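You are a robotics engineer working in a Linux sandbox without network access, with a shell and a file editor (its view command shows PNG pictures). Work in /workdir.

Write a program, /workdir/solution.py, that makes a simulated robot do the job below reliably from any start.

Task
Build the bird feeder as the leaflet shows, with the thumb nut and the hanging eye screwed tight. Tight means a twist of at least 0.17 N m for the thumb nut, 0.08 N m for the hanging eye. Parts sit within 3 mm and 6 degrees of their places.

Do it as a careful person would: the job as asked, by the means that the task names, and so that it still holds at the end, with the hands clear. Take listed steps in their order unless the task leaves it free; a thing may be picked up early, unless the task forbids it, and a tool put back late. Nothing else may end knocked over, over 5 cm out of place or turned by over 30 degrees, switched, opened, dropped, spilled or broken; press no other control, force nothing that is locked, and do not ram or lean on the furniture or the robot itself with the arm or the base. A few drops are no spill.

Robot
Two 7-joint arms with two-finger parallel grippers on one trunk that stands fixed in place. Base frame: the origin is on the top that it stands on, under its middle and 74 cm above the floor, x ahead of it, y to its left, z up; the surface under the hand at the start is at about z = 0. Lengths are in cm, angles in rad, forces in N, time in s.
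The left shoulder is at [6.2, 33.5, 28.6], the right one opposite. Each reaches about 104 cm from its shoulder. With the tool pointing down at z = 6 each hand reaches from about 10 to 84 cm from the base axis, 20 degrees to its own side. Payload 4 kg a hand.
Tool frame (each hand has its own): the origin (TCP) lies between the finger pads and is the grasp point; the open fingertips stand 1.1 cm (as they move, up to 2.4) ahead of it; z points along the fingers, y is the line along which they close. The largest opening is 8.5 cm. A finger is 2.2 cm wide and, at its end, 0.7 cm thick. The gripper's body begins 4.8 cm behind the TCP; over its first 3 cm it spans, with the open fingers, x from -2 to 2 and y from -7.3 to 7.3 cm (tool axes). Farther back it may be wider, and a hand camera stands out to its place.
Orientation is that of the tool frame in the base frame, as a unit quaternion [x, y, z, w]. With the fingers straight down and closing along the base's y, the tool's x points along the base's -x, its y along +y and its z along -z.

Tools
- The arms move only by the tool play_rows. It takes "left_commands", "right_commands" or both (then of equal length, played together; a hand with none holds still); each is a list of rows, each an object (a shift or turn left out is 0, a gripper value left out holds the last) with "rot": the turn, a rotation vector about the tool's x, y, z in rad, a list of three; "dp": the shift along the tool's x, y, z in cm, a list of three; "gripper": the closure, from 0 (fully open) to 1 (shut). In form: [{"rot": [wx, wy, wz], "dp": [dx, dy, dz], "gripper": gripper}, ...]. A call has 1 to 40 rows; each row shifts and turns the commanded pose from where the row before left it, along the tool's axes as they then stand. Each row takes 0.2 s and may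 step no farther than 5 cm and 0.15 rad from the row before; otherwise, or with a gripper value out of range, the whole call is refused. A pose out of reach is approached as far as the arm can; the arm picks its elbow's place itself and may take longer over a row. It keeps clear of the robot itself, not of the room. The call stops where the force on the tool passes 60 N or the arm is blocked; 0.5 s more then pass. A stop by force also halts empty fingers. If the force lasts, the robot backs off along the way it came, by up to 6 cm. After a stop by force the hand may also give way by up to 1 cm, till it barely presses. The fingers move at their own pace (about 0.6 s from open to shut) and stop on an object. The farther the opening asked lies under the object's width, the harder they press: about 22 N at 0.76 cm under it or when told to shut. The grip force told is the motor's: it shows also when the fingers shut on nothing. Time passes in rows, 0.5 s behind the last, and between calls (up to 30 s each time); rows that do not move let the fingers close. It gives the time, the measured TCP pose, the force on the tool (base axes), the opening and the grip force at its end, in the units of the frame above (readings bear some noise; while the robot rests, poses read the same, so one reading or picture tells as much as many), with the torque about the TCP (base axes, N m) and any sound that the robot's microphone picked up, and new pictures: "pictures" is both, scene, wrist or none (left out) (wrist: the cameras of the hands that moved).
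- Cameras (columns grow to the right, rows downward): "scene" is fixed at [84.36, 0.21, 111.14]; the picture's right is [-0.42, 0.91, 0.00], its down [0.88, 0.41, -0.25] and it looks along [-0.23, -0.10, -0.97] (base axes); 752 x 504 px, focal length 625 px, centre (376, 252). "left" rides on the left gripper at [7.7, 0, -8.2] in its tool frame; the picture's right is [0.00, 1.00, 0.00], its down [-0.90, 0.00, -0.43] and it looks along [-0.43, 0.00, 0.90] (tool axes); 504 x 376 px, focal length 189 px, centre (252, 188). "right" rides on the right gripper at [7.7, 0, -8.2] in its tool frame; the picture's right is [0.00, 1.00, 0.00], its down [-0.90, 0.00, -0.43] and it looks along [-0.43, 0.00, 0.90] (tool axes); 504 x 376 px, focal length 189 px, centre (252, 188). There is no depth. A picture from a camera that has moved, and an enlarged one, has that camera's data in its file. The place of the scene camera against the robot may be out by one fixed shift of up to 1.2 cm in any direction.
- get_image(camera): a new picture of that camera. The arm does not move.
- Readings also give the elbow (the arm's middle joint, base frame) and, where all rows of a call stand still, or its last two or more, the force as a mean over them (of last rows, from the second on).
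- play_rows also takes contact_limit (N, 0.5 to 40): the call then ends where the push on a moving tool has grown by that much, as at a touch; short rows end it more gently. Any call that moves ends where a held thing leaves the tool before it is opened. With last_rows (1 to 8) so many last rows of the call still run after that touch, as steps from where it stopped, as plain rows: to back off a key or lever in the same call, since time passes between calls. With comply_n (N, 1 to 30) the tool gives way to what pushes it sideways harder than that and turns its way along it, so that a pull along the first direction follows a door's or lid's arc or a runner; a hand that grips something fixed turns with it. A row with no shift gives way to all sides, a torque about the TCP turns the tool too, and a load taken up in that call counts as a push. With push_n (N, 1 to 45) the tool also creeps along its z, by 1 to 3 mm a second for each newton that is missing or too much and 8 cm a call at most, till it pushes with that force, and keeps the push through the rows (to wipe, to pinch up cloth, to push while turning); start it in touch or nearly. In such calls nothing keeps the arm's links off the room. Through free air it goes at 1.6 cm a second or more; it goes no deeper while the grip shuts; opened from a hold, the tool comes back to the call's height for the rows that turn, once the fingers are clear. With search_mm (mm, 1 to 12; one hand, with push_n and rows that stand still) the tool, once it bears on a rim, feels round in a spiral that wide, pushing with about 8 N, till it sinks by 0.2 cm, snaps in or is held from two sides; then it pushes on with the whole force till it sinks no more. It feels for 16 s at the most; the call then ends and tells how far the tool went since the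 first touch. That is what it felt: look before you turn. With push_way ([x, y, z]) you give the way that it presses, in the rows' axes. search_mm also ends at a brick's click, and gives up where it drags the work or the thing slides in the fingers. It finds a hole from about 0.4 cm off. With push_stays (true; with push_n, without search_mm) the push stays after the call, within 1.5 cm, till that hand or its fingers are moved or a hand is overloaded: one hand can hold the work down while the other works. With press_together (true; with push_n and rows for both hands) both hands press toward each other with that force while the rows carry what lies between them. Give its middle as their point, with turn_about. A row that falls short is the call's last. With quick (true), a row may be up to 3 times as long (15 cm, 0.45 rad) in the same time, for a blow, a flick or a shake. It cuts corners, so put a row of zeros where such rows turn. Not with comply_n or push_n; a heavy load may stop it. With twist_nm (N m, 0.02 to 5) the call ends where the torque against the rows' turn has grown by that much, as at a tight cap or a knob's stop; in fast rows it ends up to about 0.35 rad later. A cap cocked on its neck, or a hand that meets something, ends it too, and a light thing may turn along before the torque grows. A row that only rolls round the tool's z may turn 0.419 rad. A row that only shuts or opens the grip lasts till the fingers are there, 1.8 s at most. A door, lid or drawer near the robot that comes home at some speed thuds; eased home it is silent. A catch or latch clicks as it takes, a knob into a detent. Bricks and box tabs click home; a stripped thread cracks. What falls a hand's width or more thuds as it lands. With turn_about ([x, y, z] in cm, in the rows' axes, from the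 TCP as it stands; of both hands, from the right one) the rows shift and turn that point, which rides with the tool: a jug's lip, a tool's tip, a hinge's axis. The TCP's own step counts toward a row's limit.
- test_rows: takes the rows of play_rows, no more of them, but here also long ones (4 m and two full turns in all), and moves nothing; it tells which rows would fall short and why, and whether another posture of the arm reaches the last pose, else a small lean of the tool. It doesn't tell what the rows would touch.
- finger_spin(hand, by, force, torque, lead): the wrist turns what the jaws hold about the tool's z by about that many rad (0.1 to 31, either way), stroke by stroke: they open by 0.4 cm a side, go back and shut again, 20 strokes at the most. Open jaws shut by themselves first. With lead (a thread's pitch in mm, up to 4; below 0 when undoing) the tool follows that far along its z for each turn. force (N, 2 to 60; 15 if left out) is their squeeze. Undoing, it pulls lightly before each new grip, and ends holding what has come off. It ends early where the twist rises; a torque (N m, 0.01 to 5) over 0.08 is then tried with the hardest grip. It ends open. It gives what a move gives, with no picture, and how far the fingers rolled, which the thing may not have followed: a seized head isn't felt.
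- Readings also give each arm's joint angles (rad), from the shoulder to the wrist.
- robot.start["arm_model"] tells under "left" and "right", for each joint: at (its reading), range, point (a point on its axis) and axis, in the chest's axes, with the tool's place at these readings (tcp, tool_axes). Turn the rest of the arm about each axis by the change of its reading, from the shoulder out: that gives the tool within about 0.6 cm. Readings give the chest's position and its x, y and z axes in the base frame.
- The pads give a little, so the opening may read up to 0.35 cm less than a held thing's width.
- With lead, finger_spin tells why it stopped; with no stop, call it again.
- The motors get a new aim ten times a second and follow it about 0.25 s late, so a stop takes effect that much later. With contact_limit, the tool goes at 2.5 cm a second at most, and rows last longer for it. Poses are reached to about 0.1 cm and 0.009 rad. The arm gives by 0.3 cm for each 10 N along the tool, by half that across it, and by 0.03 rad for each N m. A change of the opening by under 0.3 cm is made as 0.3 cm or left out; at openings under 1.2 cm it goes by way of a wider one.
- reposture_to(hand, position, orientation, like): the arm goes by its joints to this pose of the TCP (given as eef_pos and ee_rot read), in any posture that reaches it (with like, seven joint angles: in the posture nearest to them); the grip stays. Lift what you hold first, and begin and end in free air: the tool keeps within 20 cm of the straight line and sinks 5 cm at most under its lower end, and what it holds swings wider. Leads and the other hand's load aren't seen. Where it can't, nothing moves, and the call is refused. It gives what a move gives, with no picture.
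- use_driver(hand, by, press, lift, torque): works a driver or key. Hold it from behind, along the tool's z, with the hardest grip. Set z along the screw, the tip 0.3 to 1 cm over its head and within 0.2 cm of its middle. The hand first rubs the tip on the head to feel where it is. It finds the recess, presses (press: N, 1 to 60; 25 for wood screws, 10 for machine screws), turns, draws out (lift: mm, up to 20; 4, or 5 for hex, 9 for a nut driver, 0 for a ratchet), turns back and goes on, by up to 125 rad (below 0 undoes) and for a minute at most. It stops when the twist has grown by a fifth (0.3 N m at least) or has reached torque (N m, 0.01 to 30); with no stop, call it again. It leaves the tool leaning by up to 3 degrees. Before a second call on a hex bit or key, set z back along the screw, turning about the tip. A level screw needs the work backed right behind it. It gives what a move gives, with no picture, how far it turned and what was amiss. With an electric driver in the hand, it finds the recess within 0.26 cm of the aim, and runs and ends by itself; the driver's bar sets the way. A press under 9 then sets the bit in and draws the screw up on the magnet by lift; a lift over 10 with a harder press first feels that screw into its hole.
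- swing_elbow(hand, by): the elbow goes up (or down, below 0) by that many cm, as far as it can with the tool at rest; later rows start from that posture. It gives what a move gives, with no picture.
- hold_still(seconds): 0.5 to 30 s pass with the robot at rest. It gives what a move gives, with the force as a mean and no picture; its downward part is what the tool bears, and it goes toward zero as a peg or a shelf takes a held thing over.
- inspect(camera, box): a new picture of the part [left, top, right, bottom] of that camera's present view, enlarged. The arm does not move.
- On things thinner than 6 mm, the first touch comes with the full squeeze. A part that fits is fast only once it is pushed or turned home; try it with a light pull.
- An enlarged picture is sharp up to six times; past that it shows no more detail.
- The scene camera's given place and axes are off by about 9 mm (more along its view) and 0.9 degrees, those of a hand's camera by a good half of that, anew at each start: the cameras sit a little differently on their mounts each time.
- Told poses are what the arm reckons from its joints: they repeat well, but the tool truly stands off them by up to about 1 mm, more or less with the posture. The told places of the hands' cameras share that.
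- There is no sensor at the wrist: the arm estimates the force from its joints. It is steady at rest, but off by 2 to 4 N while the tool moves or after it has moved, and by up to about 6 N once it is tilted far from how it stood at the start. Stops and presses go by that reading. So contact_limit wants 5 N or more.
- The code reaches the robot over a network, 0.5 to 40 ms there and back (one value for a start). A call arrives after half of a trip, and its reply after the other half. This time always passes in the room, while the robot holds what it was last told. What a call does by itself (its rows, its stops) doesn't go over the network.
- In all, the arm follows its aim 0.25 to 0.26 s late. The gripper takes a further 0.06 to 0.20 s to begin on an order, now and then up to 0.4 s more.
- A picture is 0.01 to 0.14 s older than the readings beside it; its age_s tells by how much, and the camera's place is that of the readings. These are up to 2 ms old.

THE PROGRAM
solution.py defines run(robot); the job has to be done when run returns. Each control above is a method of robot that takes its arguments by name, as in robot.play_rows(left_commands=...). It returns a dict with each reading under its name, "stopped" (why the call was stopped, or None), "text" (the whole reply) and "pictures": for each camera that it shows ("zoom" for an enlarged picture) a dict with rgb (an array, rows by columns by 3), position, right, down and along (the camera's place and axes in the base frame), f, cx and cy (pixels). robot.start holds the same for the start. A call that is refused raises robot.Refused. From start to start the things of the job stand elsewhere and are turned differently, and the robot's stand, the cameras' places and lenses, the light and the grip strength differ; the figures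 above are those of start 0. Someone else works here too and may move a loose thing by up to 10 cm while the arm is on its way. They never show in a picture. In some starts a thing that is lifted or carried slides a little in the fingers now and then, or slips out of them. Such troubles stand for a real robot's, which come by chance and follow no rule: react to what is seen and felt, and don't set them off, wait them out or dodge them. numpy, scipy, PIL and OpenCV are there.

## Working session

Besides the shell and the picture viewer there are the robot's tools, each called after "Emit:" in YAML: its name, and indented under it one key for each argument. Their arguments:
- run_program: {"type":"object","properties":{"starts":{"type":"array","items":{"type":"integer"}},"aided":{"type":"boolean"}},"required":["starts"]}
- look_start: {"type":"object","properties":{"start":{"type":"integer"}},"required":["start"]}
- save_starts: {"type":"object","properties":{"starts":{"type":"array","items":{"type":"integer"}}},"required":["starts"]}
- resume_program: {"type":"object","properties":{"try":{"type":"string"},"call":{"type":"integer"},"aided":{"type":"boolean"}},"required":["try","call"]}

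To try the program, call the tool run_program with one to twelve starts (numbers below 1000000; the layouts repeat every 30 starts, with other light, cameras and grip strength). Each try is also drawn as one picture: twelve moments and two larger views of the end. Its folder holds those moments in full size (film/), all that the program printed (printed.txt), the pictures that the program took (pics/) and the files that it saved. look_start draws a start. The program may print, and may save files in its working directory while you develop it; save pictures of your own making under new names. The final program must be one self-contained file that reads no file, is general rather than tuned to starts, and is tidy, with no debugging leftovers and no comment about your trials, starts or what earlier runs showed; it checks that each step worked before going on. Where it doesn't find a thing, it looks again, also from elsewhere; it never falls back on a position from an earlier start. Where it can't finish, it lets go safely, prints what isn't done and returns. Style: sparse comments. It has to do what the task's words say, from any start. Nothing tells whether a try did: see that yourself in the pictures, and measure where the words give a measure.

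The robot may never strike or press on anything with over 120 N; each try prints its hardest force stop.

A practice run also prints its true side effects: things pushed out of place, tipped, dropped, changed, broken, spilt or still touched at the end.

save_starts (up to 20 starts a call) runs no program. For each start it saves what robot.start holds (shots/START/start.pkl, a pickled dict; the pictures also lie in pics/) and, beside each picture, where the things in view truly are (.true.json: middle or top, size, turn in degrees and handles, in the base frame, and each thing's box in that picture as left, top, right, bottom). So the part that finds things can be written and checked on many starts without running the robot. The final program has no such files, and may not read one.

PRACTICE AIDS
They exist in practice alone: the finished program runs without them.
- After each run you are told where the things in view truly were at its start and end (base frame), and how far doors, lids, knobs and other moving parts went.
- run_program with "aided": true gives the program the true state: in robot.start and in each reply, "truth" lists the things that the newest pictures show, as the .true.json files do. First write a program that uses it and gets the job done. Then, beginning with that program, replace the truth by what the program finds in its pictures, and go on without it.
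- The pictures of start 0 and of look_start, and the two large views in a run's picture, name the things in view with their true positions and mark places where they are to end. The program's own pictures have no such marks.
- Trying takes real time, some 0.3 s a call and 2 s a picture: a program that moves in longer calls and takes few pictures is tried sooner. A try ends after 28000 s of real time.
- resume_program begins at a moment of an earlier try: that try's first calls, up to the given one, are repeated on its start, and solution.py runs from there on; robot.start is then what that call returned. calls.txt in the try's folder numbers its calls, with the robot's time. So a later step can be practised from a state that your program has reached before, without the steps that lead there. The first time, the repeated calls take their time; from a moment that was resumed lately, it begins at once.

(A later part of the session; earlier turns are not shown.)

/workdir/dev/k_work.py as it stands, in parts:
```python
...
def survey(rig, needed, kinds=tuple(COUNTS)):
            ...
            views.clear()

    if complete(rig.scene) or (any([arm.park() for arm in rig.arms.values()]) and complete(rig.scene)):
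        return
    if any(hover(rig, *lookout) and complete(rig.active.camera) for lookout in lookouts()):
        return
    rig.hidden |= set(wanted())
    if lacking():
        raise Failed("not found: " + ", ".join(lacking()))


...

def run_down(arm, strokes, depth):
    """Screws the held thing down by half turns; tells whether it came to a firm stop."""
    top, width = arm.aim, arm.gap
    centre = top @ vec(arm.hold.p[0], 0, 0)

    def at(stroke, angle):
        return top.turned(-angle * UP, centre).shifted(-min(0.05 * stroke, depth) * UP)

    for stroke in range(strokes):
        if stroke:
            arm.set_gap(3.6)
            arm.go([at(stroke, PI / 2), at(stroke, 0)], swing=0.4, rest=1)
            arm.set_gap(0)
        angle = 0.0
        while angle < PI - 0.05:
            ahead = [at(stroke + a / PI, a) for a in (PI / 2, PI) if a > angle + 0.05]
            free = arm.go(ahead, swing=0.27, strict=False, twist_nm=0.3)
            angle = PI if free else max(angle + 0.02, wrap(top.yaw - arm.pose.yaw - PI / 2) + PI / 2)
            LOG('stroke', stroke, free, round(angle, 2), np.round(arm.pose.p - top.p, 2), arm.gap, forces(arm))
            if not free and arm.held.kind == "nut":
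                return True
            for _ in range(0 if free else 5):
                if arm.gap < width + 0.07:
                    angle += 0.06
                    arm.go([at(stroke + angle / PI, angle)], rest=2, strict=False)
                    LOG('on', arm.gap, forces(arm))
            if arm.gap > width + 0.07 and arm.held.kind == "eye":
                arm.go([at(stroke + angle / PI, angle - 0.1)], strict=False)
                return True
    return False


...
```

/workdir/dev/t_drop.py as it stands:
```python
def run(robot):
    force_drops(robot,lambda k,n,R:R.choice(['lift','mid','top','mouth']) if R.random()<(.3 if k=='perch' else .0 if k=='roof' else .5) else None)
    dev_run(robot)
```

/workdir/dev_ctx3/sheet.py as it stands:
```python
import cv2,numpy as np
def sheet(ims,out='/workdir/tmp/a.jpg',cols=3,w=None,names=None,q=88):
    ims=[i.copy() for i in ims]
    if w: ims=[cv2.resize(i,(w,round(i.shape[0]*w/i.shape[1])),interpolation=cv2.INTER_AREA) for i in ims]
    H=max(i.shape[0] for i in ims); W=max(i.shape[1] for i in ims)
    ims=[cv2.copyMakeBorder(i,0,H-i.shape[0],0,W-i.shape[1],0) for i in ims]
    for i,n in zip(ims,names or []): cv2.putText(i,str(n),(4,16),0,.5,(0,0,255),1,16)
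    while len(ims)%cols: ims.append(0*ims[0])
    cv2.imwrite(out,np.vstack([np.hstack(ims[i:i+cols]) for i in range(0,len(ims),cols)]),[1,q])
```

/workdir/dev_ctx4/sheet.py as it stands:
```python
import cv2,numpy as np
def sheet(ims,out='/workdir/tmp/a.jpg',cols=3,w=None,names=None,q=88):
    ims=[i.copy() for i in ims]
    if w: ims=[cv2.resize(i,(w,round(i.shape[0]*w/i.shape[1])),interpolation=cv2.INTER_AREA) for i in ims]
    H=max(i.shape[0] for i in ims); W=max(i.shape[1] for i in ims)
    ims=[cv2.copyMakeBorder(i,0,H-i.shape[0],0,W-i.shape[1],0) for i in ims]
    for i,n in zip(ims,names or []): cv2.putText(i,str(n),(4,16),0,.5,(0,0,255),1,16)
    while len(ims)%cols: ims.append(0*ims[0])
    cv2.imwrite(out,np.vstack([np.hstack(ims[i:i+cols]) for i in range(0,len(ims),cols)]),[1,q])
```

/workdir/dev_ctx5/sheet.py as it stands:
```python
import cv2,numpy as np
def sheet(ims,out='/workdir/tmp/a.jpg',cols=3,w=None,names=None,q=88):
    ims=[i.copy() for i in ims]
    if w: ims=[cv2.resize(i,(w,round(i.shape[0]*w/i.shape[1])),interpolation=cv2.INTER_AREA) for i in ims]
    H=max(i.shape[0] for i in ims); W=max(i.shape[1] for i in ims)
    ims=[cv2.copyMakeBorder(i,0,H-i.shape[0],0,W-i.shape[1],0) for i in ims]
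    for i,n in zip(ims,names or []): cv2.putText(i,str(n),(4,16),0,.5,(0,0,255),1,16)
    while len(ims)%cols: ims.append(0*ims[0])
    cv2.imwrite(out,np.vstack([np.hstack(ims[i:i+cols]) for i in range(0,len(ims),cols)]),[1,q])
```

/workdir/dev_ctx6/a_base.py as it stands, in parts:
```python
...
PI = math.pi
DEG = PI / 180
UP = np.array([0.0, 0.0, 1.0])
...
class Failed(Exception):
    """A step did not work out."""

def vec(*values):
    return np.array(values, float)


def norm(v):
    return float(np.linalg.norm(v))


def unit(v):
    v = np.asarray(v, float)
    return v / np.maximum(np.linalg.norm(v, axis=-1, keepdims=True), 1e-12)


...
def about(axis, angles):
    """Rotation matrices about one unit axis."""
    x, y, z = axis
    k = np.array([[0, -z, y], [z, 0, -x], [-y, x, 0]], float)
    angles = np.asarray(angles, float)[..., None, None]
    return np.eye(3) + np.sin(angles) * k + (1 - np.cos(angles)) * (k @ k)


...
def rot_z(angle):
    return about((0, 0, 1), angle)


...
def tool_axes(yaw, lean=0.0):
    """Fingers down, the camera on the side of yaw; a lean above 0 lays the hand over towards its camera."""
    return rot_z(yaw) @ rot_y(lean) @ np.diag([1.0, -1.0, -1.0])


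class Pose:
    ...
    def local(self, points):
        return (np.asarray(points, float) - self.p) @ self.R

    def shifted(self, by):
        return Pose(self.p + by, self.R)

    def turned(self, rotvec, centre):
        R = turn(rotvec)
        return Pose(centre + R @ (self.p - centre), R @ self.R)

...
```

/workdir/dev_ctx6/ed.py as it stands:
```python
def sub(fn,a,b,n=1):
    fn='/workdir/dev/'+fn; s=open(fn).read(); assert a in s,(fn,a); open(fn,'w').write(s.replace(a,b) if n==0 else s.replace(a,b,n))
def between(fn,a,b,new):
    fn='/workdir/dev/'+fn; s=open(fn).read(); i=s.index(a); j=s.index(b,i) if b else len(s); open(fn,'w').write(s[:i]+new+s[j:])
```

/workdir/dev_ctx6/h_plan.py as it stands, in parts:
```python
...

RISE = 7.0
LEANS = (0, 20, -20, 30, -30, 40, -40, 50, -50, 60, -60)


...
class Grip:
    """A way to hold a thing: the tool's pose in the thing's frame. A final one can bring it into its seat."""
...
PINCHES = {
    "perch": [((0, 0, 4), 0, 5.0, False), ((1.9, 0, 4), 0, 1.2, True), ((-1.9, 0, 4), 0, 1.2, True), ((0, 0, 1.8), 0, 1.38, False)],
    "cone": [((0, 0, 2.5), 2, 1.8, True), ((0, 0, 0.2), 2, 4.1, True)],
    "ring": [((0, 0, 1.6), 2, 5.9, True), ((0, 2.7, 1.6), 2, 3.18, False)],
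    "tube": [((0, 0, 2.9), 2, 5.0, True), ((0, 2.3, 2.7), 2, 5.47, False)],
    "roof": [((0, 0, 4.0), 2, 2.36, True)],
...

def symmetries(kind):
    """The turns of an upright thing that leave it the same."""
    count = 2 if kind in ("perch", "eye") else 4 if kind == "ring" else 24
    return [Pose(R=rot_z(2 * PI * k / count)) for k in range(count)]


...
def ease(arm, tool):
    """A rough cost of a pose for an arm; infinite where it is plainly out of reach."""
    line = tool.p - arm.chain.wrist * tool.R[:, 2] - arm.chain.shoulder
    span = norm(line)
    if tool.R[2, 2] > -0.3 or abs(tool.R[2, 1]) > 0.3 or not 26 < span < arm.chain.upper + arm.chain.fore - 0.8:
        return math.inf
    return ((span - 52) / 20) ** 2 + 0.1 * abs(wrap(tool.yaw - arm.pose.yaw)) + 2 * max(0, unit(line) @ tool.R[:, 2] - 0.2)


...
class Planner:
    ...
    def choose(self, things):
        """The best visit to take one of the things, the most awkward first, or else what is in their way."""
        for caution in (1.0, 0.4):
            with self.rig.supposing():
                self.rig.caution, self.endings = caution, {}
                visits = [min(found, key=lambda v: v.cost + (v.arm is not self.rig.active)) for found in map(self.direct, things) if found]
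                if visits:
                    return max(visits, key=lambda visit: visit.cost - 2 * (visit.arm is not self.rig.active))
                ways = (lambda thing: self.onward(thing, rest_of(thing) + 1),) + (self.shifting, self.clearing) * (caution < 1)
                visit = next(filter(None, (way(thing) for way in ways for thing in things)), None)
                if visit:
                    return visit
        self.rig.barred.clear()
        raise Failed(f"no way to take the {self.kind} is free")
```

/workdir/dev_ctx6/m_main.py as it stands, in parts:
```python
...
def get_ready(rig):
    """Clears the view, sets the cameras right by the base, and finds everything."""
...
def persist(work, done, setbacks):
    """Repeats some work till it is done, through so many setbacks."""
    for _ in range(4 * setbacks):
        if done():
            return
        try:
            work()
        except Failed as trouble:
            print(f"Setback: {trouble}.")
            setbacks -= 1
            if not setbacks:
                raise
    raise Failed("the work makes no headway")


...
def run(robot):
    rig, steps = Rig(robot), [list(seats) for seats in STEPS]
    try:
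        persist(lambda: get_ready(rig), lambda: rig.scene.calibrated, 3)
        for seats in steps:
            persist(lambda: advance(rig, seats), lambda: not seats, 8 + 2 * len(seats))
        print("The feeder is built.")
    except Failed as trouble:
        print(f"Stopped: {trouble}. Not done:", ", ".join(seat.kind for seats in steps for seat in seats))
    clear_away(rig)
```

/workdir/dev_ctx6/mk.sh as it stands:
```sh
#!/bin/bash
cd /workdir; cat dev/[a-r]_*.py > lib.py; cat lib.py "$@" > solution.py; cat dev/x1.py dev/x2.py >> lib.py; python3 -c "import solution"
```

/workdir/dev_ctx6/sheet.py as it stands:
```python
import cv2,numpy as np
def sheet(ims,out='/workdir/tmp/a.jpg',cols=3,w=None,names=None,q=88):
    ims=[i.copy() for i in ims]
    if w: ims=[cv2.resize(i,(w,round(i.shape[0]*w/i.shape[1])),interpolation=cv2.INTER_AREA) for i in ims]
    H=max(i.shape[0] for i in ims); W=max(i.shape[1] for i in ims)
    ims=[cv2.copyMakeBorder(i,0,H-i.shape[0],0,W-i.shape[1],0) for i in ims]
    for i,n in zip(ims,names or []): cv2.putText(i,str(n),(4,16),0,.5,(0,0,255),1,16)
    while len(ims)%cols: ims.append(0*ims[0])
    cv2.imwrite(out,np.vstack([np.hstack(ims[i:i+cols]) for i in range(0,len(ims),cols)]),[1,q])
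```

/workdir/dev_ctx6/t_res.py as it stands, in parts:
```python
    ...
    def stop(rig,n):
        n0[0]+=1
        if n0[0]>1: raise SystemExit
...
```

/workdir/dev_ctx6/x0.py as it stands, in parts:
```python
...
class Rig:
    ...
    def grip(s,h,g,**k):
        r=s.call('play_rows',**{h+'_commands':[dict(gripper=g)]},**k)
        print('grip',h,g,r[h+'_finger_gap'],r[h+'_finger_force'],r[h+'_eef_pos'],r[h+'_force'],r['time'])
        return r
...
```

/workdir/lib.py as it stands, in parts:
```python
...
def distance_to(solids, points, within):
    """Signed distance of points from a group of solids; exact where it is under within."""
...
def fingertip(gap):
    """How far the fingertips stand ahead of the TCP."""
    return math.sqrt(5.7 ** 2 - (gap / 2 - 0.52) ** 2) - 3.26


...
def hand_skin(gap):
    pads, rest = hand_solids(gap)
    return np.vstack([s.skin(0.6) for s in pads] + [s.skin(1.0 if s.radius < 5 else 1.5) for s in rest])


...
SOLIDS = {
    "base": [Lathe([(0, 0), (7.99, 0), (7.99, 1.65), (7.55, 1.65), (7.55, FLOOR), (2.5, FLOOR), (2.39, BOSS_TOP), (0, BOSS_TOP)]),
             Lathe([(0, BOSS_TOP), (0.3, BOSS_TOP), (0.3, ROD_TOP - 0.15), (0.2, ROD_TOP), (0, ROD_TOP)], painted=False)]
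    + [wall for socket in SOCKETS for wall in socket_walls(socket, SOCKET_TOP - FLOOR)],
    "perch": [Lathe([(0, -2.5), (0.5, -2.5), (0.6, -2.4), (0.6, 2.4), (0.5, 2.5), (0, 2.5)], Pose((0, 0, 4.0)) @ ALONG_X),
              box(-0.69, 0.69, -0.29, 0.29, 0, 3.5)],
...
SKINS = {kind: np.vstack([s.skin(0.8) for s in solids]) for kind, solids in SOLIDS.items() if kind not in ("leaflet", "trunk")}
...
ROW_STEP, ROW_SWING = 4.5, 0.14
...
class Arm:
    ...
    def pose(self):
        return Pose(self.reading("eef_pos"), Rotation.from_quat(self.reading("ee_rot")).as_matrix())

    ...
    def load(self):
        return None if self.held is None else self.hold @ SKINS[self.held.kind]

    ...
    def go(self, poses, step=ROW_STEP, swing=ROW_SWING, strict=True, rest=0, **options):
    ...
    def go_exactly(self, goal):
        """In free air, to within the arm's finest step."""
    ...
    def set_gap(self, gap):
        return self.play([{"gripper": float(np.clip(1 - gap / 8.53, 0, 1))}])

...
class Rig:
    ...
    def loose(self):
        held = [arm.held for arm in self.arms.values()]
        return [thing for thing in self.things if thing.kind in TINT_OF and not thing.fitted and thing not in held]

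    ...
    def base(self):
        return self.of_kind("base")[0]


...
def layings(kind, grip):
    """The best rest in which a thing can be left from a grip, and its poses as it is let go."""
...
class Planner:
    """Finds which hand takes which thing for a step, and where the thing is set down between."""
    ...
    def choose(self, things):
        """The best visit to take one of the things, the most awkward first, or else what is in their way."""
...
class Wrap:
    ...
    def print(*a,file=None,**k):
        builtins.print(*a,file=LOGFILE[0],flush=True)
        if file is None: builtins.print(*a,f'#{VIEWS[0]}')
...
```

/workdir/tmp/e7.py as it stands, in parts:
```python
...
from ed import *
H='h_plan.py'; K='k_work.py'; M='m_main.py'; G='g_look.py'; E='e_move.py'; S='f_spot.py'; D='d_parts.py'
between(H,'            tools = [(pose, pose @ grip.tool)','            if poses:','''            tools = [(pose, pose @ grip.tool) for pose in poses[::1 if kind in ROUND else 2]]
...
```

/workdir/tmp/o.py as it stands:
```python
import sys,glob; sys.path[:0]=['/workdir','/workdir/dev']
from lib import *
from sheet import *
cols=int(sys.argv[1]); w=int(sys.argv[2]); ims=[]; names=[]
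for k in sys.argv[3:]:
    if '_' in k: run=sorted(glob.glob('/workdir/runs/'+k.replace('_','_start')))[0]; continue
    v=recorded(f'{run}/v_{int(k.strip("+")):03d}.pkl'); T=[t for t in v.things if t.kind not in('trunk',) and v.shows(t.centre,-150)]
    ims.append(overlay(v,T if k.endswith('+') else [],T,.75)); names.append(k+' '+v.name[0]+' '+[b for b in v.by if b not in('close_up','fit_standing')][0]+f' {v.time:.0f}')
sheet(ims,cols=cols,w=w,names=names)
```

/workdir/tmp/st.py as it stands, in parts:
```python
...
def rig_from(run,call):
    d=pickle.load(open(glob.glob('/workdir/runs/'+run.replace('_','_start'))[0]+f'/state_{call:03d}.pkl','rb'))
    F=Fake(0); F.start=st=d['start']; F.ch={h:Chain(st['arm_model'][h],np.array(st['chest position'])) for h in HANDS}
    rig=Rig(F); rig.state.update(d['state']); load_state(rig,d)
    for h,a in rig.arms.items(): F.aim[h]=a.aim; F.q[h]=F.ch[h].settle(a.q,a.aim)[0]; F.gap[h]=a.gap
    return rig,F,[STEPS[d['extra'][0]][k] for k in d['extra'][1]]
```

```bash
cd /workdir; sed -n '270,301p' runs/033_start11/log.txt | cut -c1-170; grep -n "stroke\|base \|rod \|after" runs/033_start1/log.txt | tail -42 | cut -c1-150; python3 tmp/o.py 3 504 033_29 176+ 177+ 178+ 033_9 133+ 134+ 135+
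```

```text
   -- call 522 t 640.9 #224
   base 0.91 [ 0.055 -0.003  0.035] #226
   hold 0.82 [ 0.01 -0.02  0.  ] [ 0.1  0.1 -0. ] 2.26 #227
   lower [ 0.04 -0.05 -0.24] [ 0.6 -2.   0.4] #227
   hold 0.83 [ 0.02 -0.   -0.01] [ 0.  0. -0.] 2.26 #228
   lower [-0.04 -0.02 -0.17] [ 1.7 -2.1  0.3] #228
   lower [-0.02 -0.03 -0.07] [ 1.9 -1.8  1.6] #228
   hold 0.83 [-0.05  0.    0.01] [-0.  -0.3  0. ] 2.26 #229
   after 0.84 [ 0.04  0.01 -0.09] 0.2 t 668.3 #230
   -- call 542 t 668.3 #230
   TAKE nut right [22. 14.  1.] False 1.0 668.3 #231
   loose nut 0.98 [ 0.07 -0.03 -0.02] #234
   loose nut 1.0 [ 0.03  0.02 -0.02] #235
   closed 2.33 0.99 [0.01 0.04 0.03] #236
   hold 1.0 [-0.  0.  0.] [-0.  0. -0.] 2.33 #237
   -- call 556 t 680.4 #237
   base 0.94 [ 0.018 -0.004 -0.052] #239
   rod 0.52 [ 0.006 -0.014  0.   ] #239
   hold 0.94 [-0. -0. -0.] [-0.  0.  0.] 2.33 #240
   base 0.87 [-0.001 -0.005 -0.052] #241
   rod 0.95 [ 0.021 -0.042  0.001] #241
   lower [ 0.01  0.04 -0.24] [ 0.9 -2.5  1.6] #241
   hold 0.89 [ 0. -0.  0.] [-0.   0.1  0. ] 2.33 #242
   lower [-0.03  0.02  0.64] [ 1.6 -1.8  2.5] #242
   stroke 0 True 3.14 [0.21 0.07 0.  ] 2.33 F[-3.5 -5.4  0. ] M[ 0.18  0.14 -0.02] #242
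   stroke 1 True 3.14 [ 0.24  0.12 -0.02] 2.33 F[-4.9 -5.6  1. ] M[ 0.49  0.17 -0.05] #242
   stroke 2 True 3.14 [ 0.2   0.12 -0.02] 2.33 F[-6.1 -3.5  0.9] M[ 0.3   0.03 -0.09] #242
   stroke 3 True 3.14 [ 0.18  0.12 -0.03] 2.33 F[-5.1 -5.1 -2.1] M[ 0.27  0.46 -0.04] #242
   stroke 4 True 3.14 [ 0.14  0.13 -0.06] 2.33 F[-5.6 -5.8 -1.9] M[ 0.53  0.18 -0.06] #242
   stroke 5 True 3.14 [0.2  0.17 0.02] 2.33 F[-5.1 -4.8 -0.9] M[ 0.53  0.39 -0.11] #242
   stroke 6 True 3.14 [ 0.23  0.18 -0.04] 2.33 F[-6.4 -3.5 -0.7] M[ 0.42 -0.03 -0.15] #242
   stroke 7 True 3.14 [0.25 0.23 0.  ] 2.33 F[-5.  -4.3 -0.7] M[ 0.44  0.44 -0.09] #242
241:   base 0.87 [-0.001  0.007  0.027] #188
245:   after 0.78 [ 0.05  0.1  -0.11] 0.5 t 521.1 #190
262:   base 0.89 [-0.022  0.028  0.017] #210
264:   base 0.9 [-0.009  0.003  0.012] #212
268:   after 0.93 [ 0.08 -0.05 -0.01] 0.6 t 573.7 #214
276:   base 0.89 [ 0.02  -0.04   0.034] #223
283:   after 0.93 [ 0.04 -0.09 -0.13] 0.2 t 606.3 #227
362:   base 0.95 [ 0.091 -0.105 -0.103] #287
363:   rod 0.52 [-0.029  0.047 -0.002] #287
365:   base 0.95 [ 0.002 -0.004 -0.107] #289
366:   rod 0.98 [-0.023  0.036 -0.003] #289
370:   stroke 0 True 3.14 [-0.07  0.01  0.01] 2.32 F[-1.9 -2.5 -0.1] M[-0.03  0.08 -0.03] #290
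371:   stroke 1 True 3.14 [-0.07  0.01 -0.04] 2.32 F[-2.4 -3.2 -0.4] M[ 0.16  0.1  -0.11] #290
372:   stroke 2 True 3.14 [-0.11  0.02 -0.03] 2.32 F[-3.7 -2.2  0.4] M[-0.02  0.26  0.11] #290
373:   stroke 3 True 3.14 [-0.08  0.04 -0.03] 2.32 F[-2.7 -3.2 -0.5] M[-0.06  0.2  -0.06] #290
374:   stroke 4 True 3.14 [-0.12  0.03 -0.04] 2.32 F[-3.8 -1.7  0.4] M[0.   0.13 0.02] #290
375:   stroke 5 True 3.14 [-0.16  0.04 -0.04] 2.32 F[-3.8 -1.   1.4] M[ 0.08  0.11 -0.14] #290
376:   stroke 6 True 3.14 [-0.08  0.01 -0.06] 2.32 F[-2.1 -0.4 -0.9] M[-0.33  0.23 -0.11] #290
377:   stroke 7 True 3.14 [-0.09  0.03 -0.07] 2.32 F[-1.7 -1.4  0.3] M[-0.06  0.3   0.12] #290
378:   stroke 8 True 3.14 [-0.16  0.02 -0.06] 2.32 F[-2.9 -1.3 -0.6] M[ 0.06  0.16 -0.03] #290
379:   stroke 9 True 3.14 [-0.12  0.05 -0.05] 2.32 F[-3.9 -1.7  0.4] M[0.09 0.16 0.02] #290
380:   stroke 10 True 3.14 [-0.11  0.05 -0.48] 2.32 F[-7.1  1.   0.8] M[0.06 0.28 0.02] #290
381:   stroke 11 True 3.14 [ 0.04  0.24 -0.48] 2.32 F[-3.3  3.5  0.8] M[ 0.06 -0.24  0.08] #290
383:   base 0.96 [ 0.255  0.211 -0.067] #291
384:   rod 0.27 [-0.003  0.008  0.001] #291
385:   after 0.74 [-0.02  0.04  0.08] 0.0 t 890.3 #292
442:   base 0.99 [-0.011  0.003 -0.059] #330
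443:   rod 0.35 [-0.012  0.026  0.002] #330
445:   base 0.98 [ 0.001  0.001 -0.048] #332
446:   rod 1.0 [-0.051  0.051  0.006] #332
449:   stroke 0 True 3.14 [ 0.07 -0.03  0.01] 0.55 F[ 4.2 -1.5 -1.6] M[-0.19  0.    0.07] #333
450:   stroke 1 True 3.14 [ 0.08 -0.02 -0.01] 0.55 F[ 2.3 -2.  -1.9] M[0.05 0.09 0.08] #333
451:   stroke 2 True 3.14 [ 0.07  0.   -0.03] 0.55 F[ 3.9 -1.6 -1.1] M[ 0.09  0.11 -0.02] #333
452:   stroke 3 True 3.14 [ 0.08 -0.01 -0.07] 0.55 F[ 1.7 -2.2 -3.1] M[0.15 0.14 0.01] #333
453:   stroke 4 True 3.14 [ 0.1  -0.04 -0.02] 0.55 F[ 4.3  1.7 -0.6] M[-0.17  0.11  0.1 ] #333
454:   stroke 5 True 3.14 [ 0.05  0.   -0.05] 0.55 F[ 0.5 -1.5 -1.2] M[ 0.22  0.08 -0.08] #333
455:   stroke 6 True 3.14 [ 0.07 -0.03  0.  ] 0.55 F[ 2.8 -1.7 -2. ] M[ 0.04  0.06 -0.04] #333
456:   stroke 7 True 3.14 [ 0.08 -0.01  0.  ] 0.55 F[ 2.4 -1.  -0.8] M[-0.11  0.25  0.12] #333
458:   stroke 8 False 0.04 [-0.03  0.    0.03] 0.65 F[-0.9  1.3 -0.2] M[-0.08  0.04  0.43] #333
459:   base 0.96 [ 0.03  -0.042 -0.04 ] #334
460:   rod 0.01 [-0. -0.  0.] #334
461:   after 1.0 [-0.06  0.05 -0.03] 0.0 t 1082.1 #335
```

View /workdir/tmp/a.jpg

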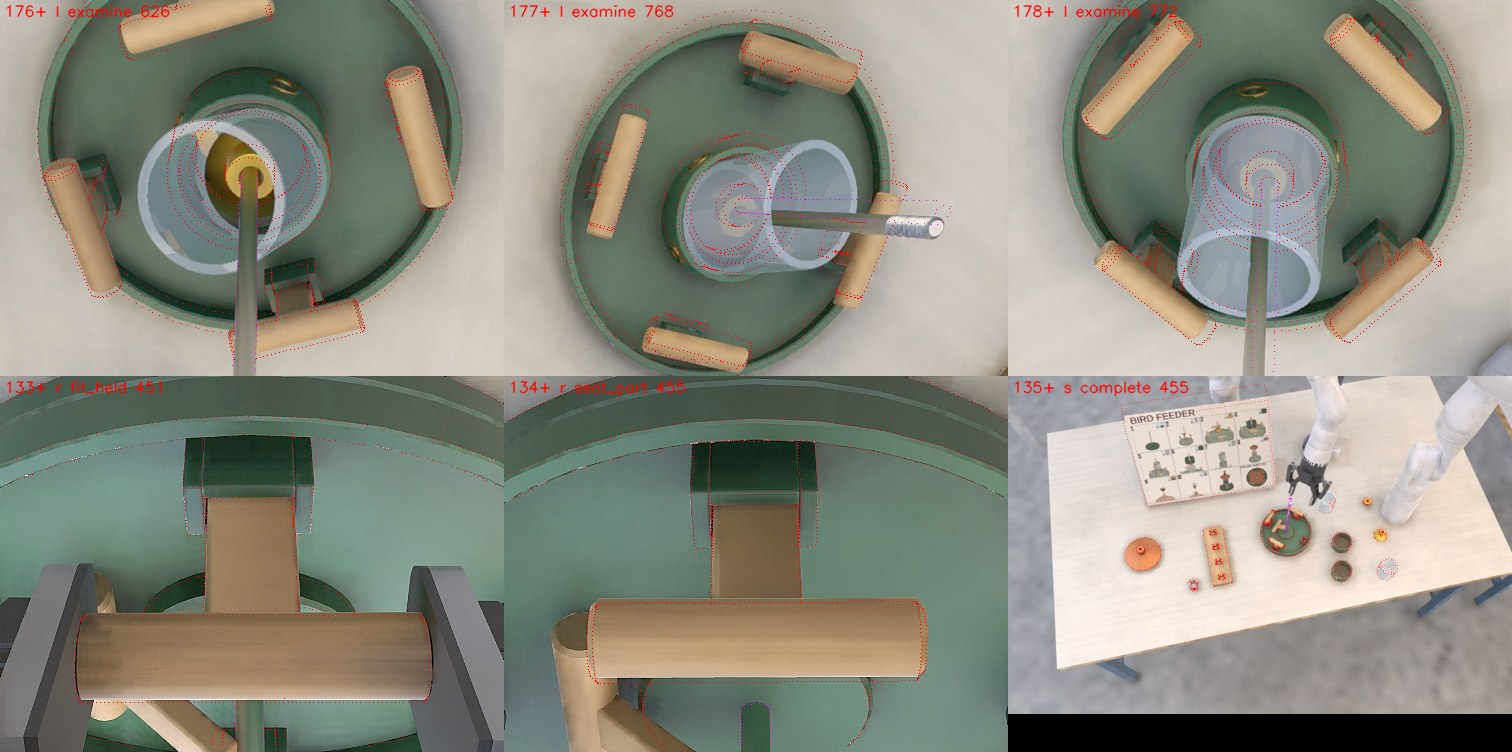

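```bash
cd /workdir; sed -n '/FORCED top/,$p' runs/033_start9/log.txt | cut -c1-150 | head -32; ls runs/033_start9/state* | tr '\n' ' ' | sed 's/runs.033_start9.state_//g'; cat dev/c_solid.py | sed -n '/^def fingertip/,$p' | head -70
```

```text
   FORCED top #96
Setback: the perch slipped out of the fingers.
   -- call 199 t 242.8 #96
   hop 0.04 0.05 263.5 #98
   hop 0.05 0.04 265.5 #98
   hop 0.03 0.04 267.2 #98
   hop 0.02 0.06 268.9 #98
   locate perch 1.34 0.79 605 [32.5  9.5  2.2] 97 #99
   locate perch 1.3 0.79 606 [32.5  9.5  2.2] 97 #99
   locate perch 1.27 0.79 606 [32.5  9.5  2.2] 97 #99
   locate perch 1.25 0.79 606 [32.5  9.5  2.2] 97 #99
   locate perch 1.2 0.78 605 [32.5  9.5  2.2] 97 #99
   locate perch 1.18 0.76 607 [32.5  9.5  2.2] 96 #99
   locate perch 1.17 0.41 541 [32.4  9.6  2.8] 69 #99
   locate perch 1.16 0.4 598 [32.4  9.6  2.9] 81 #99
   TAKE perch right [32.  9.  2.] False 1.0 269.9 #100
   loose perch 0.93 [-0.04  0.05  0.01] #103
   loose perch 0.65 [-0.01  0.02 -0.04] #104
   closed 1.4 0.69 [-0.02  0.11  0.01] #105
   hold 0.8 [-0.03 -0.03  0.13] [ 0.  -2.8 -0. ] 1.4 #106
   -- call 232 t 328.2 #106
   LAY [51. 11.  0.] 86 #106
   hop 0.02 0.02 334.4 #106
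   hop 0.01 0.05 339.0 #106
   hold 0.93 [-0.03  0.05  0.02] [0.3 2.7 0.4] 1.4 #109
   -- call 247 t 348.1 #110
   TAKE perch left [51. 15.  1.] False 1.0 348.1 #111
   loose perch 0.97 [-0.03 -0.06 -0.03] #114
   loose perch 0.93 [ 0.02  0.01 -0.02] #115
   closed 5.0 0.84 [-0.01 -0.07  0.02] #116
   hold 0.82 [-0.01 -0.01 -0.01] [ 0.  -0.1  0. ] 5.0 #117
   -- call 263 t 382.6 #117
075.pkl 089.pkl 112.pkl 126.pkl 139.pkl 163.pkl 179.pkl 195.pkl 199.pkl 232.pkl 247.pkl 263.pkl 278.pkl 294.pkl 314.pkl 315.pkl 316.pkl 317.pkl 318.pkl 319.pkl 320.pkl 321.pkl 322.pkl 323.pkl 324.pkl 325.pkl 326.pkl 327.pkl def fingertip(gap):
    """How far the fingertips stand ahead of the TCP."""
    return math.sqrt(5.7 ** 2 - (gap / 2 - 0.52) ** 2) - 3.26


def hand_solids(gap):
    """The pads and the rest of the hand, in the tool frame."""
    h, t = gap / 2, fingertip(gap)
    pads, rest = [], []
    for frame in (Pose(), Pose(R=rot_z(PI))):
        link = frame @ ALONG_X
        pads.append(box(-1.1, 1.1, h, h + 0.7, t - 3.75, t, frame))
        rest += [box(-0.8, 0.8, h + 0.7, h + 1.4, t - 3.8, t - 0.45, frame),
                 Prism([(h + 0.1, t - 3.8), (h + 0.1, t - 5), (5.6, -9.4), (7.1, -9.4), (7.1, -7), (h + 3.7, t - 4.3),
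                        (h + 1.4, t - 3.8)], -1.4, 1.4, link),
                 Prism([(0.5, -9), (2, -9), (h + 1.2, t - 5), (h + 0.1, t - 4.6)], -2, 2, link)]
    rest += [Prism([(-1.6, -5.1), (-4.4, -8.6), (-4.2, -10.3), (4.2, -10.3), (4.4, -8.6), (1.6, -5.1)], -1.6, 1.6, ALONG_X),
             cylinder(3.9, -22, -10.1),
             box(-5.8, -3.2, -1.8, 1.8, -13.2, -9.0),
             box(-1.3, 1.3, -1.3, 1.3, -2.7, -0.1, Pose((7.7, 0, -8.2), rot_y(-25.5 * DEG))),
             box(3.5, 7.8, -0.7, 0.7, -13.6, -10.2),
             box(3.5, 8.6, -4.6, 4.6, -18, -14)]
    return pads, rest


@functools.cache
def hand_skin(gap):
    pads, rest = hand_solids(gap)
    return np.vstack([s.skin(0.6) for s in pads] + [s.skin(1.0 if s.radius < 5 else 1.5) for s in rest])
```

```bash
cd /workdir; sed -n '/FORCED mouth/,/FORCED top/p' runs/033_start9/log.txt | cut -c1-150 | grep -v hop; echo; sed -n '/call 263/,/call 315/p' runs/033_start9/log.txt | cut -c1-150 | grep -v hop;  python3 tmp/o.py 3 504 033_9 73+ 75+ 97+ 99+ 120+ 124+
```

```text
   FORCED mouth #72
   stopped: stopped in row 3 (left hand): the held thing left the tool; the commanded pose is now the measured one #72
Setback: the perch slipped out of the fingers.
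   -- call 139 t 149.3 #72
   locate perch 1.62 0.87 450 [32.2  1.   4.8] 1 #75
   TAKE perch left [46. 12.  4.] False 1.0 164.7 #76
   loose perch 0.97 [-0.11 -0.09 -0.01] #80
   loose perch 0.99 [0.01 0.   0.01] #81
   closed 4.96 0.96 [-0.01  0.06 -0.  ] #82
   hold 0.93 [-0.    0.01  0.02] [-0.  -0.2  0. ] 4.96 #83
   -- call 163 t 195.6 #83
   base 0.87 [-0.065 -0.016  0.035] #85
   hold 0.99 [ 0.03  0.05 -0.17] [-0.1  1.3  0.6] 4.96 #86
   base 0.82 [ 0.006 -0.012  0.07 ] #87
   lower [-0.07 -0.04  2.  ] [1.6 0.8 3.6] #87
   hold 0.76 [ 0.7  -0.1   1.95] [ 0.4 -0.8  0.6] 5.0 #88
   after 0.92 [ 0.05  0.01 -0.06] 0.2 t 210.9 #89
   -- call 179 t 210.9 #89
   TAKE perch right [42. -6.  4.] False 1.0 210.9 #90
   loose perch 0.98 [-0.09 -0.06 -0.07] #93
   loose perch 0.96 [-0.   -0.01 -0.07] #94
   closed 5.0 0.94 [-0.02 -0.11  0.09] #95
   hold 0.86 [-0.03  0.01  0.  ] [-0.  -0.3  0. ] 5.0 #96
   -- call 195 t 234.9 #96
   FORCED top #96

   -- call 263 t 382.6 #117
   LAY [51. 15.  0.] 0 #117
   hold 0.85 [ 0.01 -0.    0.01] [0.  0.1 0. ] 5.0 #120
   -- call 278 t 402.8 #121
   TAKE perch right [51. 15.  4.] False 1.0 402.8 #122
   loose perch 0.98 [ 0.07  0.14 -0.05] #125
   loose perch 0.99 [-0.02  0.   -0.05] #126
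   closed 5.0 0.94 [0.03 0.05 0.04] #127
   hold 0.98 [-0.04 -0.    0.  ] [ 0.  -0.3 -0. ] 5.0 #128
   -- call 294 t 424.7 #128
   base 0.91 [0.103 0.034 0.004] #130
   hold 0.88 [-0.01  0.01 -0.  ] [-0.  -0.1  0. ] 5.0 #131
   base 0.89 [ 0.005  0.003 -0.021] #132
   lower [ 0.    0.03 -0.02] [-0.9  0.   2.8] #132
   hold 0.83 [0.02 0.   0.02] [-0. -0.  0.] 5.0 #133
   after 0.97 [-0.06  0.01 -0.05] 0.2 t 454.8 #134
   -- call 314 t 454.8 #134
Setback: no way to take the perch is free.
   -- call 315 t 454.8 #135
```

View /workdir/tmp/a.jpg

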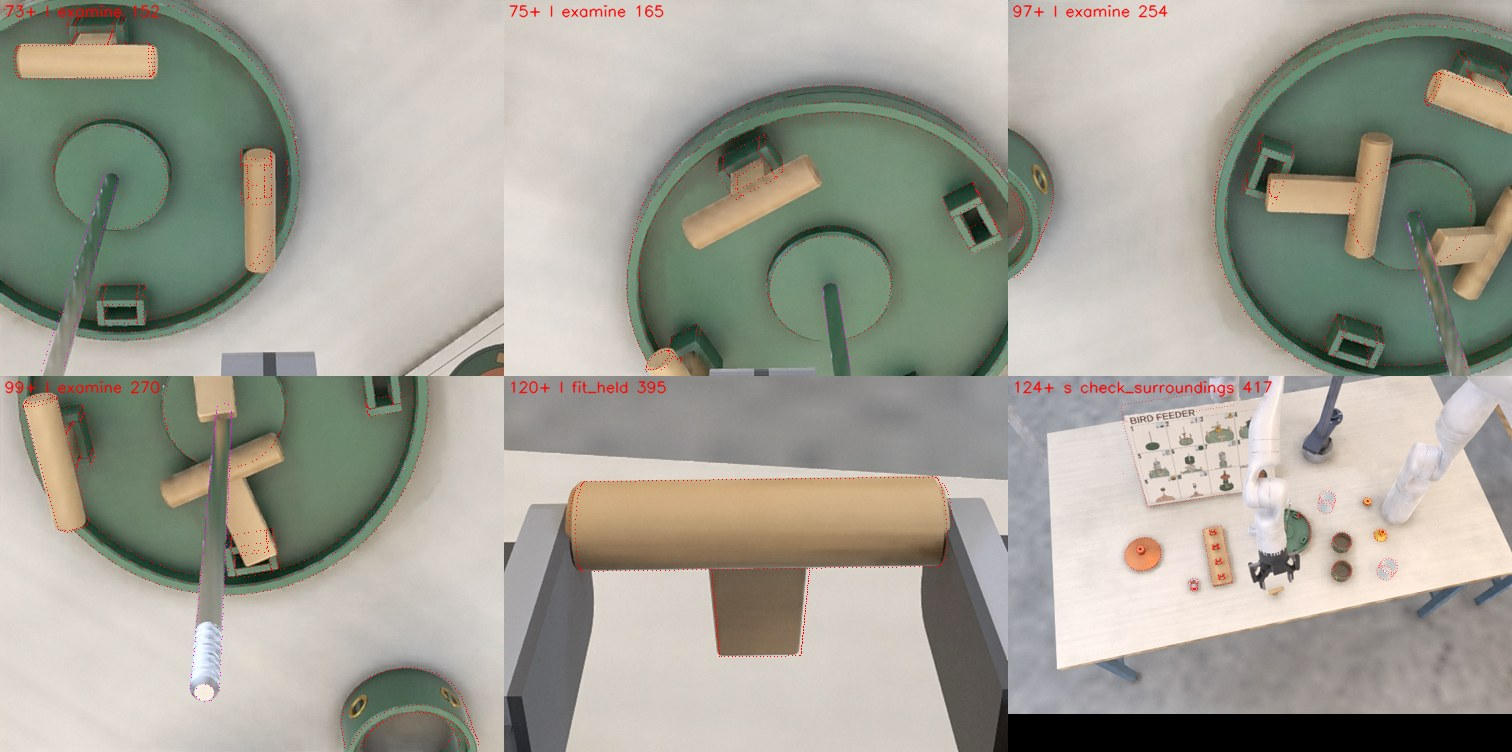

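```bash
cd /workdir; cat > tmp/tr.py <<'EOF'
import sys,glob,pickle
run=glob.glob('/workdir/runs/'+sys.argv[1].replace('_','_start'))[0]; names=sys.argv[2].split(','); last=None
for f in sorted(glob.glob(run+'/v_*.pkl')):
    d=pickle.load(open(f,'rb')); T=d.get('truth') or []
    T=T['things'] if isinstance(T,dict) else T
    row=[(t['name'].split()[-1],[round(x,1) for x in (t.get('middle') or t.get('top'))],t.get('turn_deg',t.get('turn'))) for t in T if any(n in t['name'] for n in names)]
    if last is None: print(T[0]) ; last={}
    new=[r for r in row if str(r) not in last]
    for r in new: last[str(r)]=1
    if new: print(f[-7:-4],[b for b in d['by'] if b not in('close_up','fit_standing')][0],*new)
EOF
python3 tmp/tr.py 033_29 ring,base | cut -c1-250 | head -30; grep -n port runs/033_start29/log.txt runs/033_start11/log.txt
```

```text
runs/033_start29/log.txt:183:   port -31.2 1.4 #155
runs/033_start29/log.txt:187:   port 0.1 1.41 #159
runs/033_start29/log.txt:189:   port -0.3 1.57 #160
runs/033_start11/log.txt:126:   port 9.0 1.0 #116
runs/033_start11/log.txt:128:   port -0.3 1.0 #117
runs/033_start11/log.txt:138:   port 42.1 1.25 #124
runs/033_start11/log.txt:144:   port 0.2 1.0 #128
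runs/033_start11/log.txt:146:   port 0.0 1.0 #129
runs/033_start11/log.txt:202:   port 7.0 1.0 #170
runs/033_start11/log.txt:204:   port -0.1 1.0 #171
runs/033_start11/log.txt:233:   port -18.9 1.33 #191
runs/033_start11/log.txt:237:   port 0.4 1.0 #195
runs/033_start11/log.txt:239:   port 0.4 1.0 #196Traceback (most recent call last):
  File "/workdir/tmp/tr.py", line 6, in <module>
    row=[(t['name'].split()[-1],[round(x,1) for x in (t.get('middle') or t.get('top'))],t.get('turn_deg',t.get('turn'))) for t in T if any(n in t['name'] for n in names)]
                                                      ^^^^^^^^^^^^^^^^^^^^^^^^^^^^^^^
TypeError: 'NoneType' object is not iterable
```

```bash
cd /workdir; python3 -c "
import pickle; print(pickle.load(open('runs/033_start29/v_170.pkl','rb'))['truth'][0])"; sed -n '183,204p' runs/033_start29/log.txt | cut -c1-140
```

```text
{'name': 'feeder base', 'centre': [23.1, 24.3, 11.3], 'size': [16.0, 16.0, 22.5], 'yaw': -162.0, 'tilt': 0, 'foot_top_z': [0.0, 22.5]}
   port -31.2 1.4 #155
   -- call 367 t 521.7 #155
   TAKE ring right [-12.  13.   2.] False 1.0 521.7 #156
   loose ring 0.73 [ 0.   -0.   -0.11] #159
   port 0.1 1.41 #159
   loose ring 0.76 [-0.04  0.04 -0.07] #160
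   port -0.3 1.57 #160
   closed 5.87 0.64 [0.01 0.07 0.17] #161
   hold 0.8 [ 0.01 -0.01  0.02] [ 0.5  0.4 -0.7] 5.87 #162
   -- call 381 t 533.9 #162
   hop 0.03 0.08 539.4 #162
   hop 0.02 0.1 541.1 #162
   base 0.92 [-0.018 -0.049  0.011] #164
   hold 0.77 [-0.    0.   -0.01] [-0.  -0.1  0. ] 5.87 #165
   base 0.92 [-0.003  0.001  0.003] #166
   lower [ 0.03  0.11 -0.21] [-2.3 -0.4 -0.1] #166
   lower [-0.06  0.12 -0.09] [-4.9  0.2  2.6] #166
   hold 0.76 [-0.05  0.05 -0.07] [-0.3 -0.9  0.5] 5.87 #167
   after 0.76 [-0.01  0.06 -0.12] 0.5 t 562.2 #168
   -- call 402 t 562.2 #168
   TAKE tube right [-3. 24.  3.] False 1.0 562.2 #169
   hop 0.05 0.09 576.0 #169
```

```bash
cd /workdir; cat > tmp/tr.py <<'EOF'
import sys,glob,pickle
run=glob.glob('/workdir/runs/'+sys.argv[1].replace('_','_start'))[0]; names=sys.argv[2].split(','); last={}
for f in sorted(glob.glob(run+'/v_*.pkl')):
    d=pickle.load(open(f,'rb')); T=d.get('truth') or []
    row=[(t['name'].split()[-1],t['centre'],t['yaw'],t['tilt']) for t in T if any(n in t['name'] for n in names)]
    new=[r for r in row if str(r) not in last]
    for r in new: last[str(r)]=1
    if new: print(f[-7:-4],[b for b in d['by'] if b not in('close_up','fit_standing')][0],*new)
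EOF
python3 tmp/tr.py 033_29 ring,base | cut -c1-200 | head -20;python3 tmp/tr.py 033_11 ring,base | cut -c1-200 | head -40
```

```text
001 complete ('base', [23.1, 24.3, 11.3], -162.0, 0) ('ring', [6.4, 17.3, 1.6], 23.0, 0) ('ring', [-11.4, 13.0, 1.6], -121.0, 0)
161 grasp ('ring', [-11.5, 12.9, 1.6], -121.0, 0)
162 fit_held ('ring', [-11.4, 13.0, 8.6], -121.0, 0)
163 line_up ('ring', [23.3, 24.2, 31.3], -161.0, 1)
165 fit_held ('ring', [23.4, 24.2, 26.8], -161.0, 1)
167 fit_held ('ring', [23.2, 24.3, 2.5], -161.0, 1)
168 seat_part ('ring', [23.2, 24.3, 2.4], -161.0, 0)
176 examine ('ring', [23.2, 24.3, 2.4], -157.0, 0)
001 complete ('base', [44.0, 2.9, 11.3], 129.0, 0) ('ring', [41.7, 21.8, 1.6], -48.0, 0) ('ring', [32.0, 12.7, 1.6], 99.0, 0)
119 fit_held ('ring', [32.0, 12.7, 8.6], 99.0, 0)
120 complete ('ring', [33.3, 13.4, 1.6], 97.0, 0)
131 fit_held ('ring', [41.6, 21.8, 8.6], -48.0, 0)
132 line_up ('ring', [44.1, 2.9, 31.2], -50.0, 1)
134 fit_held ('ring', [44.0, 2.9, 26.6], -50.0, 1)
136 fit_held ('ring', [44.0, 2.8, 2.6], -50.0, 3)
137 seat_part ('ring', [44.0, 2.9, 2.4], -51.0, 0)
149 examine ('ring', [43.9, 3.4, 2.8], -53.0, 8)
163 fit_held ('ring', [44.0, 3.4, 2.8], -53.0, 8)
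164 fit_held ('ring', [44.0, 3.3, 2.8], -53.0, 6)
165 fit_held ('ring', [44.0, 3.0, 2.4], -54.0, 0)
172 grasp ('ring', [33.3, 13.3, 1.6], 97.0, 0)
173 fit_held ('ring', [33.3, 13.3, 8.6], 97.0, 0)
174 examine ('ring', [43.1, 2.1, 9.6], -154.0, 29)
182 grasp ('ring', [44.0, 3.0, 2.4], -54.0, 1) ('ring', [43.0, 2.3, 9.6], -155.0, 30)
183 fit_held ('ring', [43.0, 2.3, 26.5], -155.0, 30)
184 check_surroundings ('ring', [26.7, -3.1, 8.6], -148.0, 1)
187 lay ('ring', [26.6, -3.0, 1.6], -148.0, 0)
197 grasp ('ring', [26.4, -2.8, 1.6], -149.0, 0)
198 fit_held ('ring', [26.5, -2.8, 8.6], -148.0, 0)
199 line_up ('ring', [43.8, 2.8, 31.0], -142.0, 1)
201 fit_held ('ring', [43.7, 2.8, 26.4], -142.0, 1)
202 line_up ('ring', [43.7, 2.8, 26.5], -142.0, 1)
203 fit_held ('ring', [43.9, 3.1, 9.7], -142.0, 0)
204 seat_part ('ring', [43.9, 3.0, 9.7], -141.0, 0)
216 fit_held ('ring', [44.0, 3.0, 9.7], -141.0, 0)
243 screw ('base', [44.0, 3.1, 11.3], 128.0, 0) ('ring', [44.0, 3.1, 2.4], -55.0, 0) ('ring', [44.0, 3.1, 9.7], -142.0, 0)
268 complete ('base', [43.7, 3.5, 11.3], 124.0, 0) ('ring', [43.8, 3.6, 2.4], -59.0, 0) ('ring', [43.7, 3.6, 9.7], -146.0, 0)
277 screw ('base', [43.7, 3.8, 11.3], 121.0, 0) ('ring', [43.7, 3.8, 2.4], -63.0, 0) ('ring', [43.6, 3.8, 9.7], -150.0, 0)
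```

```bash
cd /workdir; cat > tmp/e8.py <<'EOF'
import sys; sys.path.insert(0,'/workdir/dev')
from ed import *
between('h_plan.py','@functools.cache\ndef makeshift_grips','def symmetries(kind):','''@functools.cache
def makeshift_grips(kind, up):
    """Grips, as deep as the ground allows, for a thing that has that side up; those with the jaws level cost least."""
    found, up = [], unit(up)
    floor = (SKINS[kind] @ up).min()
    for rank, (point, axis, width, circular) in enumerate(PINCHES[kind]):
        axis, shut, skin = np.eye(3)[axis], hand_skin(width), hand_skin(width + 0.15)
        side = unit(np.cross(up, axis) + vec(0, 1e-6, 0))
        if circular:
            lines = [about(axis, roll) @ side for roll in ((0, 0.45, -0.45) if abs(axis @ up) < 0.95 else (0,))]
        else:
            lines = [np.cross(side, up) if abs(axis @ up) < 0.15 else axis]
        for line, yaw, lean, (across, depth) in itertools.product(lines, (0, PI), LEANS, ((0, 1.2), (0.65, 0.5), (-0.3, 0.5))):
            ahead = unit(np.cross(line, up))
            R = np.column_stack([ahead, line, np.cross(ahead, line)]) @ tool_axes(yaw, lean * DEG)
            tool = Pose(point - R @ vec(across * np.sign(lean), 0, fingertip(width) - depth), R)
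            rise = max(0.0, floor + 0.1 - (tool @ shut @ up).min())
            for more in (0, 0.2, 0.4) if abs(line @ up) < SLANT else ():
                raised = tool.shifted((rise + more) * unit(np.cross(ahead, line)))
                x, _, z = raised.local(point)
                if abs(x) < 0.85 and fingertip(width) - z > 0.25 and distance_to(SOLIDS[kind], raised @ skin, 0.1).min() > 0.02:
                    cost = 0.3 * rank + abs(lean) / 80 + max(0, 0.9 + z - fingertip(width)) + 8 * abs(line @ up)
                    found.append(Grip(raised, width, cost, False))
                    break
    return found


''')
sub('h_plan.py','RISE = 7.0\n','RISE = 7.0\nSLANT = 0.65\n')
sub('h_plan.py','abs(tool.R[2, 1]) > 0.3 or','abs(tool.R[2, 1]) > SLANT or')
sub('h_plan.py','''        """The best visit to take one of the things, the most awkward first, or else what is in their way."""
''','''        """The best visit to take one of the things, or else what is in their way.
        One that has fallen into the feeder comes first, then the most awkward."""
        things = [thing for thing in things if norm((thing.centre - self.rig.base.pose.p)[:2]) < 8] or things
''')
sub('h_plan.py','''        raise Failed(f"no way to take''','''        raise Stuck(f"no way to take''')
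sub('a_base.py','''def vec(*values):''','''class Stuck(Failed):
    """Trying the same again is unlikely to help."""


def vec(*values):''')
sub('k_work.py','raise Failed("not found: "','raise Stuck("not found: "')
sub('m_main.py','''            setbacks -= 1
            if not setbacks:''','''            setbacks -= 4 if isinstance(trouble, Stuck) else 1
            if setbacks <= 0:''')
sub('m_main.py','persist(lambda: get_ready(rig), lambda: rig.scene.calibrated, 3)','persist(lambda: get_ready(rig), lambda: rig.scene.calibrated, 5)')
between('k_work.py','def run_down(arm, strokes, depth):','            angle = PI if free','''def run_down(arm, strokes, depth):
    """Screws the held thing down by half turns; tells whether it came to a firm stop."""
    top, width = arm.aim, arm.gap
    centre = top @ (arm.hold.p * vec(1, 0, 1))
    square = Pose(centre, rot_z(top.yaw)) @ arm.grip.tool

    def at(stroke, angle):
        return (square if stroke else top).turned(-angle * UP, centre).shifted(-min(0.05 * stroke, depth) * UP)

    for stroke in range(strokes):
        if stroke:
            arm.set_gap(3.6)
            if stroke == 1:
                arm.go([at(stroke, PI)])
            arm.go([at(stroke, PI / 2), at(stroke, 0)], swing=0.4)
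            arm.go_exactly(at(stroke, 0))
            arm.set_gap(0)
        angle = 0.0
        while angle < PI - 0.05:
            ahead = [at(stroke, a) for a in (PI / 2, PI) if a > angle + 0.05]
            free = arm.go(ahead, swing=0.27, strict=False, twist_nm=0.3)
''')
sub('k_work.py','arm.go([at(stroke + angle / PI, angle)], rest=2, strict=False)','arm.go([at(stroke, angle)], rest=2, strict=False)')
sub('k_work.py','arm.go([at(stroke + angle / PI, angle - 0.1)], strict=False)','arm.go([at(stroke, angle - 0.1)], strict=False)')
EOF
python3 tmp/e8.py; sed -n '/^def run_down/,/^def screw(/p' dev/k_work.py; grep -n "play_rows" runs/033_start11/calls.txt | sed -n '330,336p' | cut -c1-300; sed -n '690,700p' runs/033_start11/calls.txt | cut -c1-250
```

```text
def run_down(arm, strokes, depth):
    """Screws the held thing down by half turns; tells whether it came to a firm stop."""
    top, width = arm.aim, arm.gap
    centre = top @ (arm.hold.p * vec(1, 0, 1))
    square = Pose(centre, rot_z(top.yaw)) @ arm.grip.tool

    def at(stroke, angle):
        return (square if stroke else top).turned(-angle * UP, centre).shifted(-min(0.05 * stroke, depth) * UP)

    for stroke in range(strokes):
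        if stroke:
            arm.set_gap(3.6)
            if stroke == 1:
                arm.go([at(stroke, PI)])
            arm.go([at(stroke, PI / 2), at(stroke, 0)], swing=0.4)
            arm.go_exactly(at(stroke, 0))
            arm.set_gap(0)
        angle = 0.0
        while angle < PI - 0.05:
            ahead = [at(stroke, a) for a in (PI / 2, PI) if a > angle + 0.05]
            free = arm.go(ahead, swing=0.27, strict=False, twist_nm=0.3)
            angle = PI if free else max(angle + 0.02, wrap(top.yaw - arm.pose.yaw - PI / 2) + PI / 2)
            LOG('stroke', stroke, free, round(angle, 2), np.round(arm.pose.p - top.p, 2), arm.gap, forces(arm))
            if not free and arm.held.kind == "nut":
                return True
            for _ in range(0 if free else 5):
                if arm.gap < width + 0.07:
                    angle += 0.06
                    arm.go([at(stroke, angle)], rest=2, strict=False)
                    LOG('on', arm.gap, forces(arm))
            if arm.gap > width + 0.07 and arm.held.kind == "eye":
                arm.go([at(stroke, angle - 0.1)], strict=False)
                return True
    return False


def screw(arm, seat):
692:692 897.2 s play_rows
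693:693 898.4 s play_rows
694:694 899.6 s play_rows
695:695 901.5 s play_rows
699:699 907.9 s play_rows
700:700 908.8 s play_rows
706:706 911.3 s play_rows
690 890.9 s play_rows
691 895.3 s play_rows
692 897.2 s play_rows
693 898.4 s play_rows
694 899.6 s play_rows
695 901.5 s play_rows
696 901.5 s get_image
697 901.9 s inspect
698 902.7 s test_rows
699 907.9 s play_rows
700 908.8 s play_rows
```

```bash
cd /workdir; python3 - <<'EOF'
import sys; sys.path.insert(0,'/workdir/dev')
from ed import *
sub('k_work.py','arm.go(ahead, swing=0.27, strict','arm.go(ahead, swing=0.27 if stroke else ROW_SWING, strict')
EOF
bash dev/mk.sh dev/x1.py dev/x2.py dev/x3.py dev/t_drop.py
cat > tmp/ch.py <<'EOF'
import sys; sys.path.insert(0,'/workdir/tmp')
from st import *
for a in sys.argv[1:]:
    run,call=a.split(':'); rig,F,seats=rig_from(run,int(call)); t0=time.process_time(); k=seats[0].kind
    try:
        v=Planner(rig,seats).choose([t for t in rig.loose() if t.kind==k])
        print(a,v.arm.name,v.thing.centre.round(1),'tilt',round(v.thing.pose.tilt/DEG),'w',v.grip.width,'z',v.tool.R[:,2].round(2),'y',v.tool.R[:,1].round(2),'aside',v.aside,'caution',rig.caution,'rank',layings(k,v.grip)[0],'cpu',round(time.process_time()-t0))
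    except Failed as e: print(a,e,round(time.process_time()-t0))
EOF
OMP_NUM_THREADS=1 python3 tmp/ch.py 033_9:315 033_29:488 033_9:179
```

```text
033_9:315 no way to take the perch is free 114
033_29:488 left [23.4 24.7  6.4] tilt 24 w 5.0 z [-0.04  0.64 -0.76] y [-1.   -0.06  0.  ] aside False caution 1.0 rank 0 cpu 1
033_9:179 no way to take the perch is free 148
```

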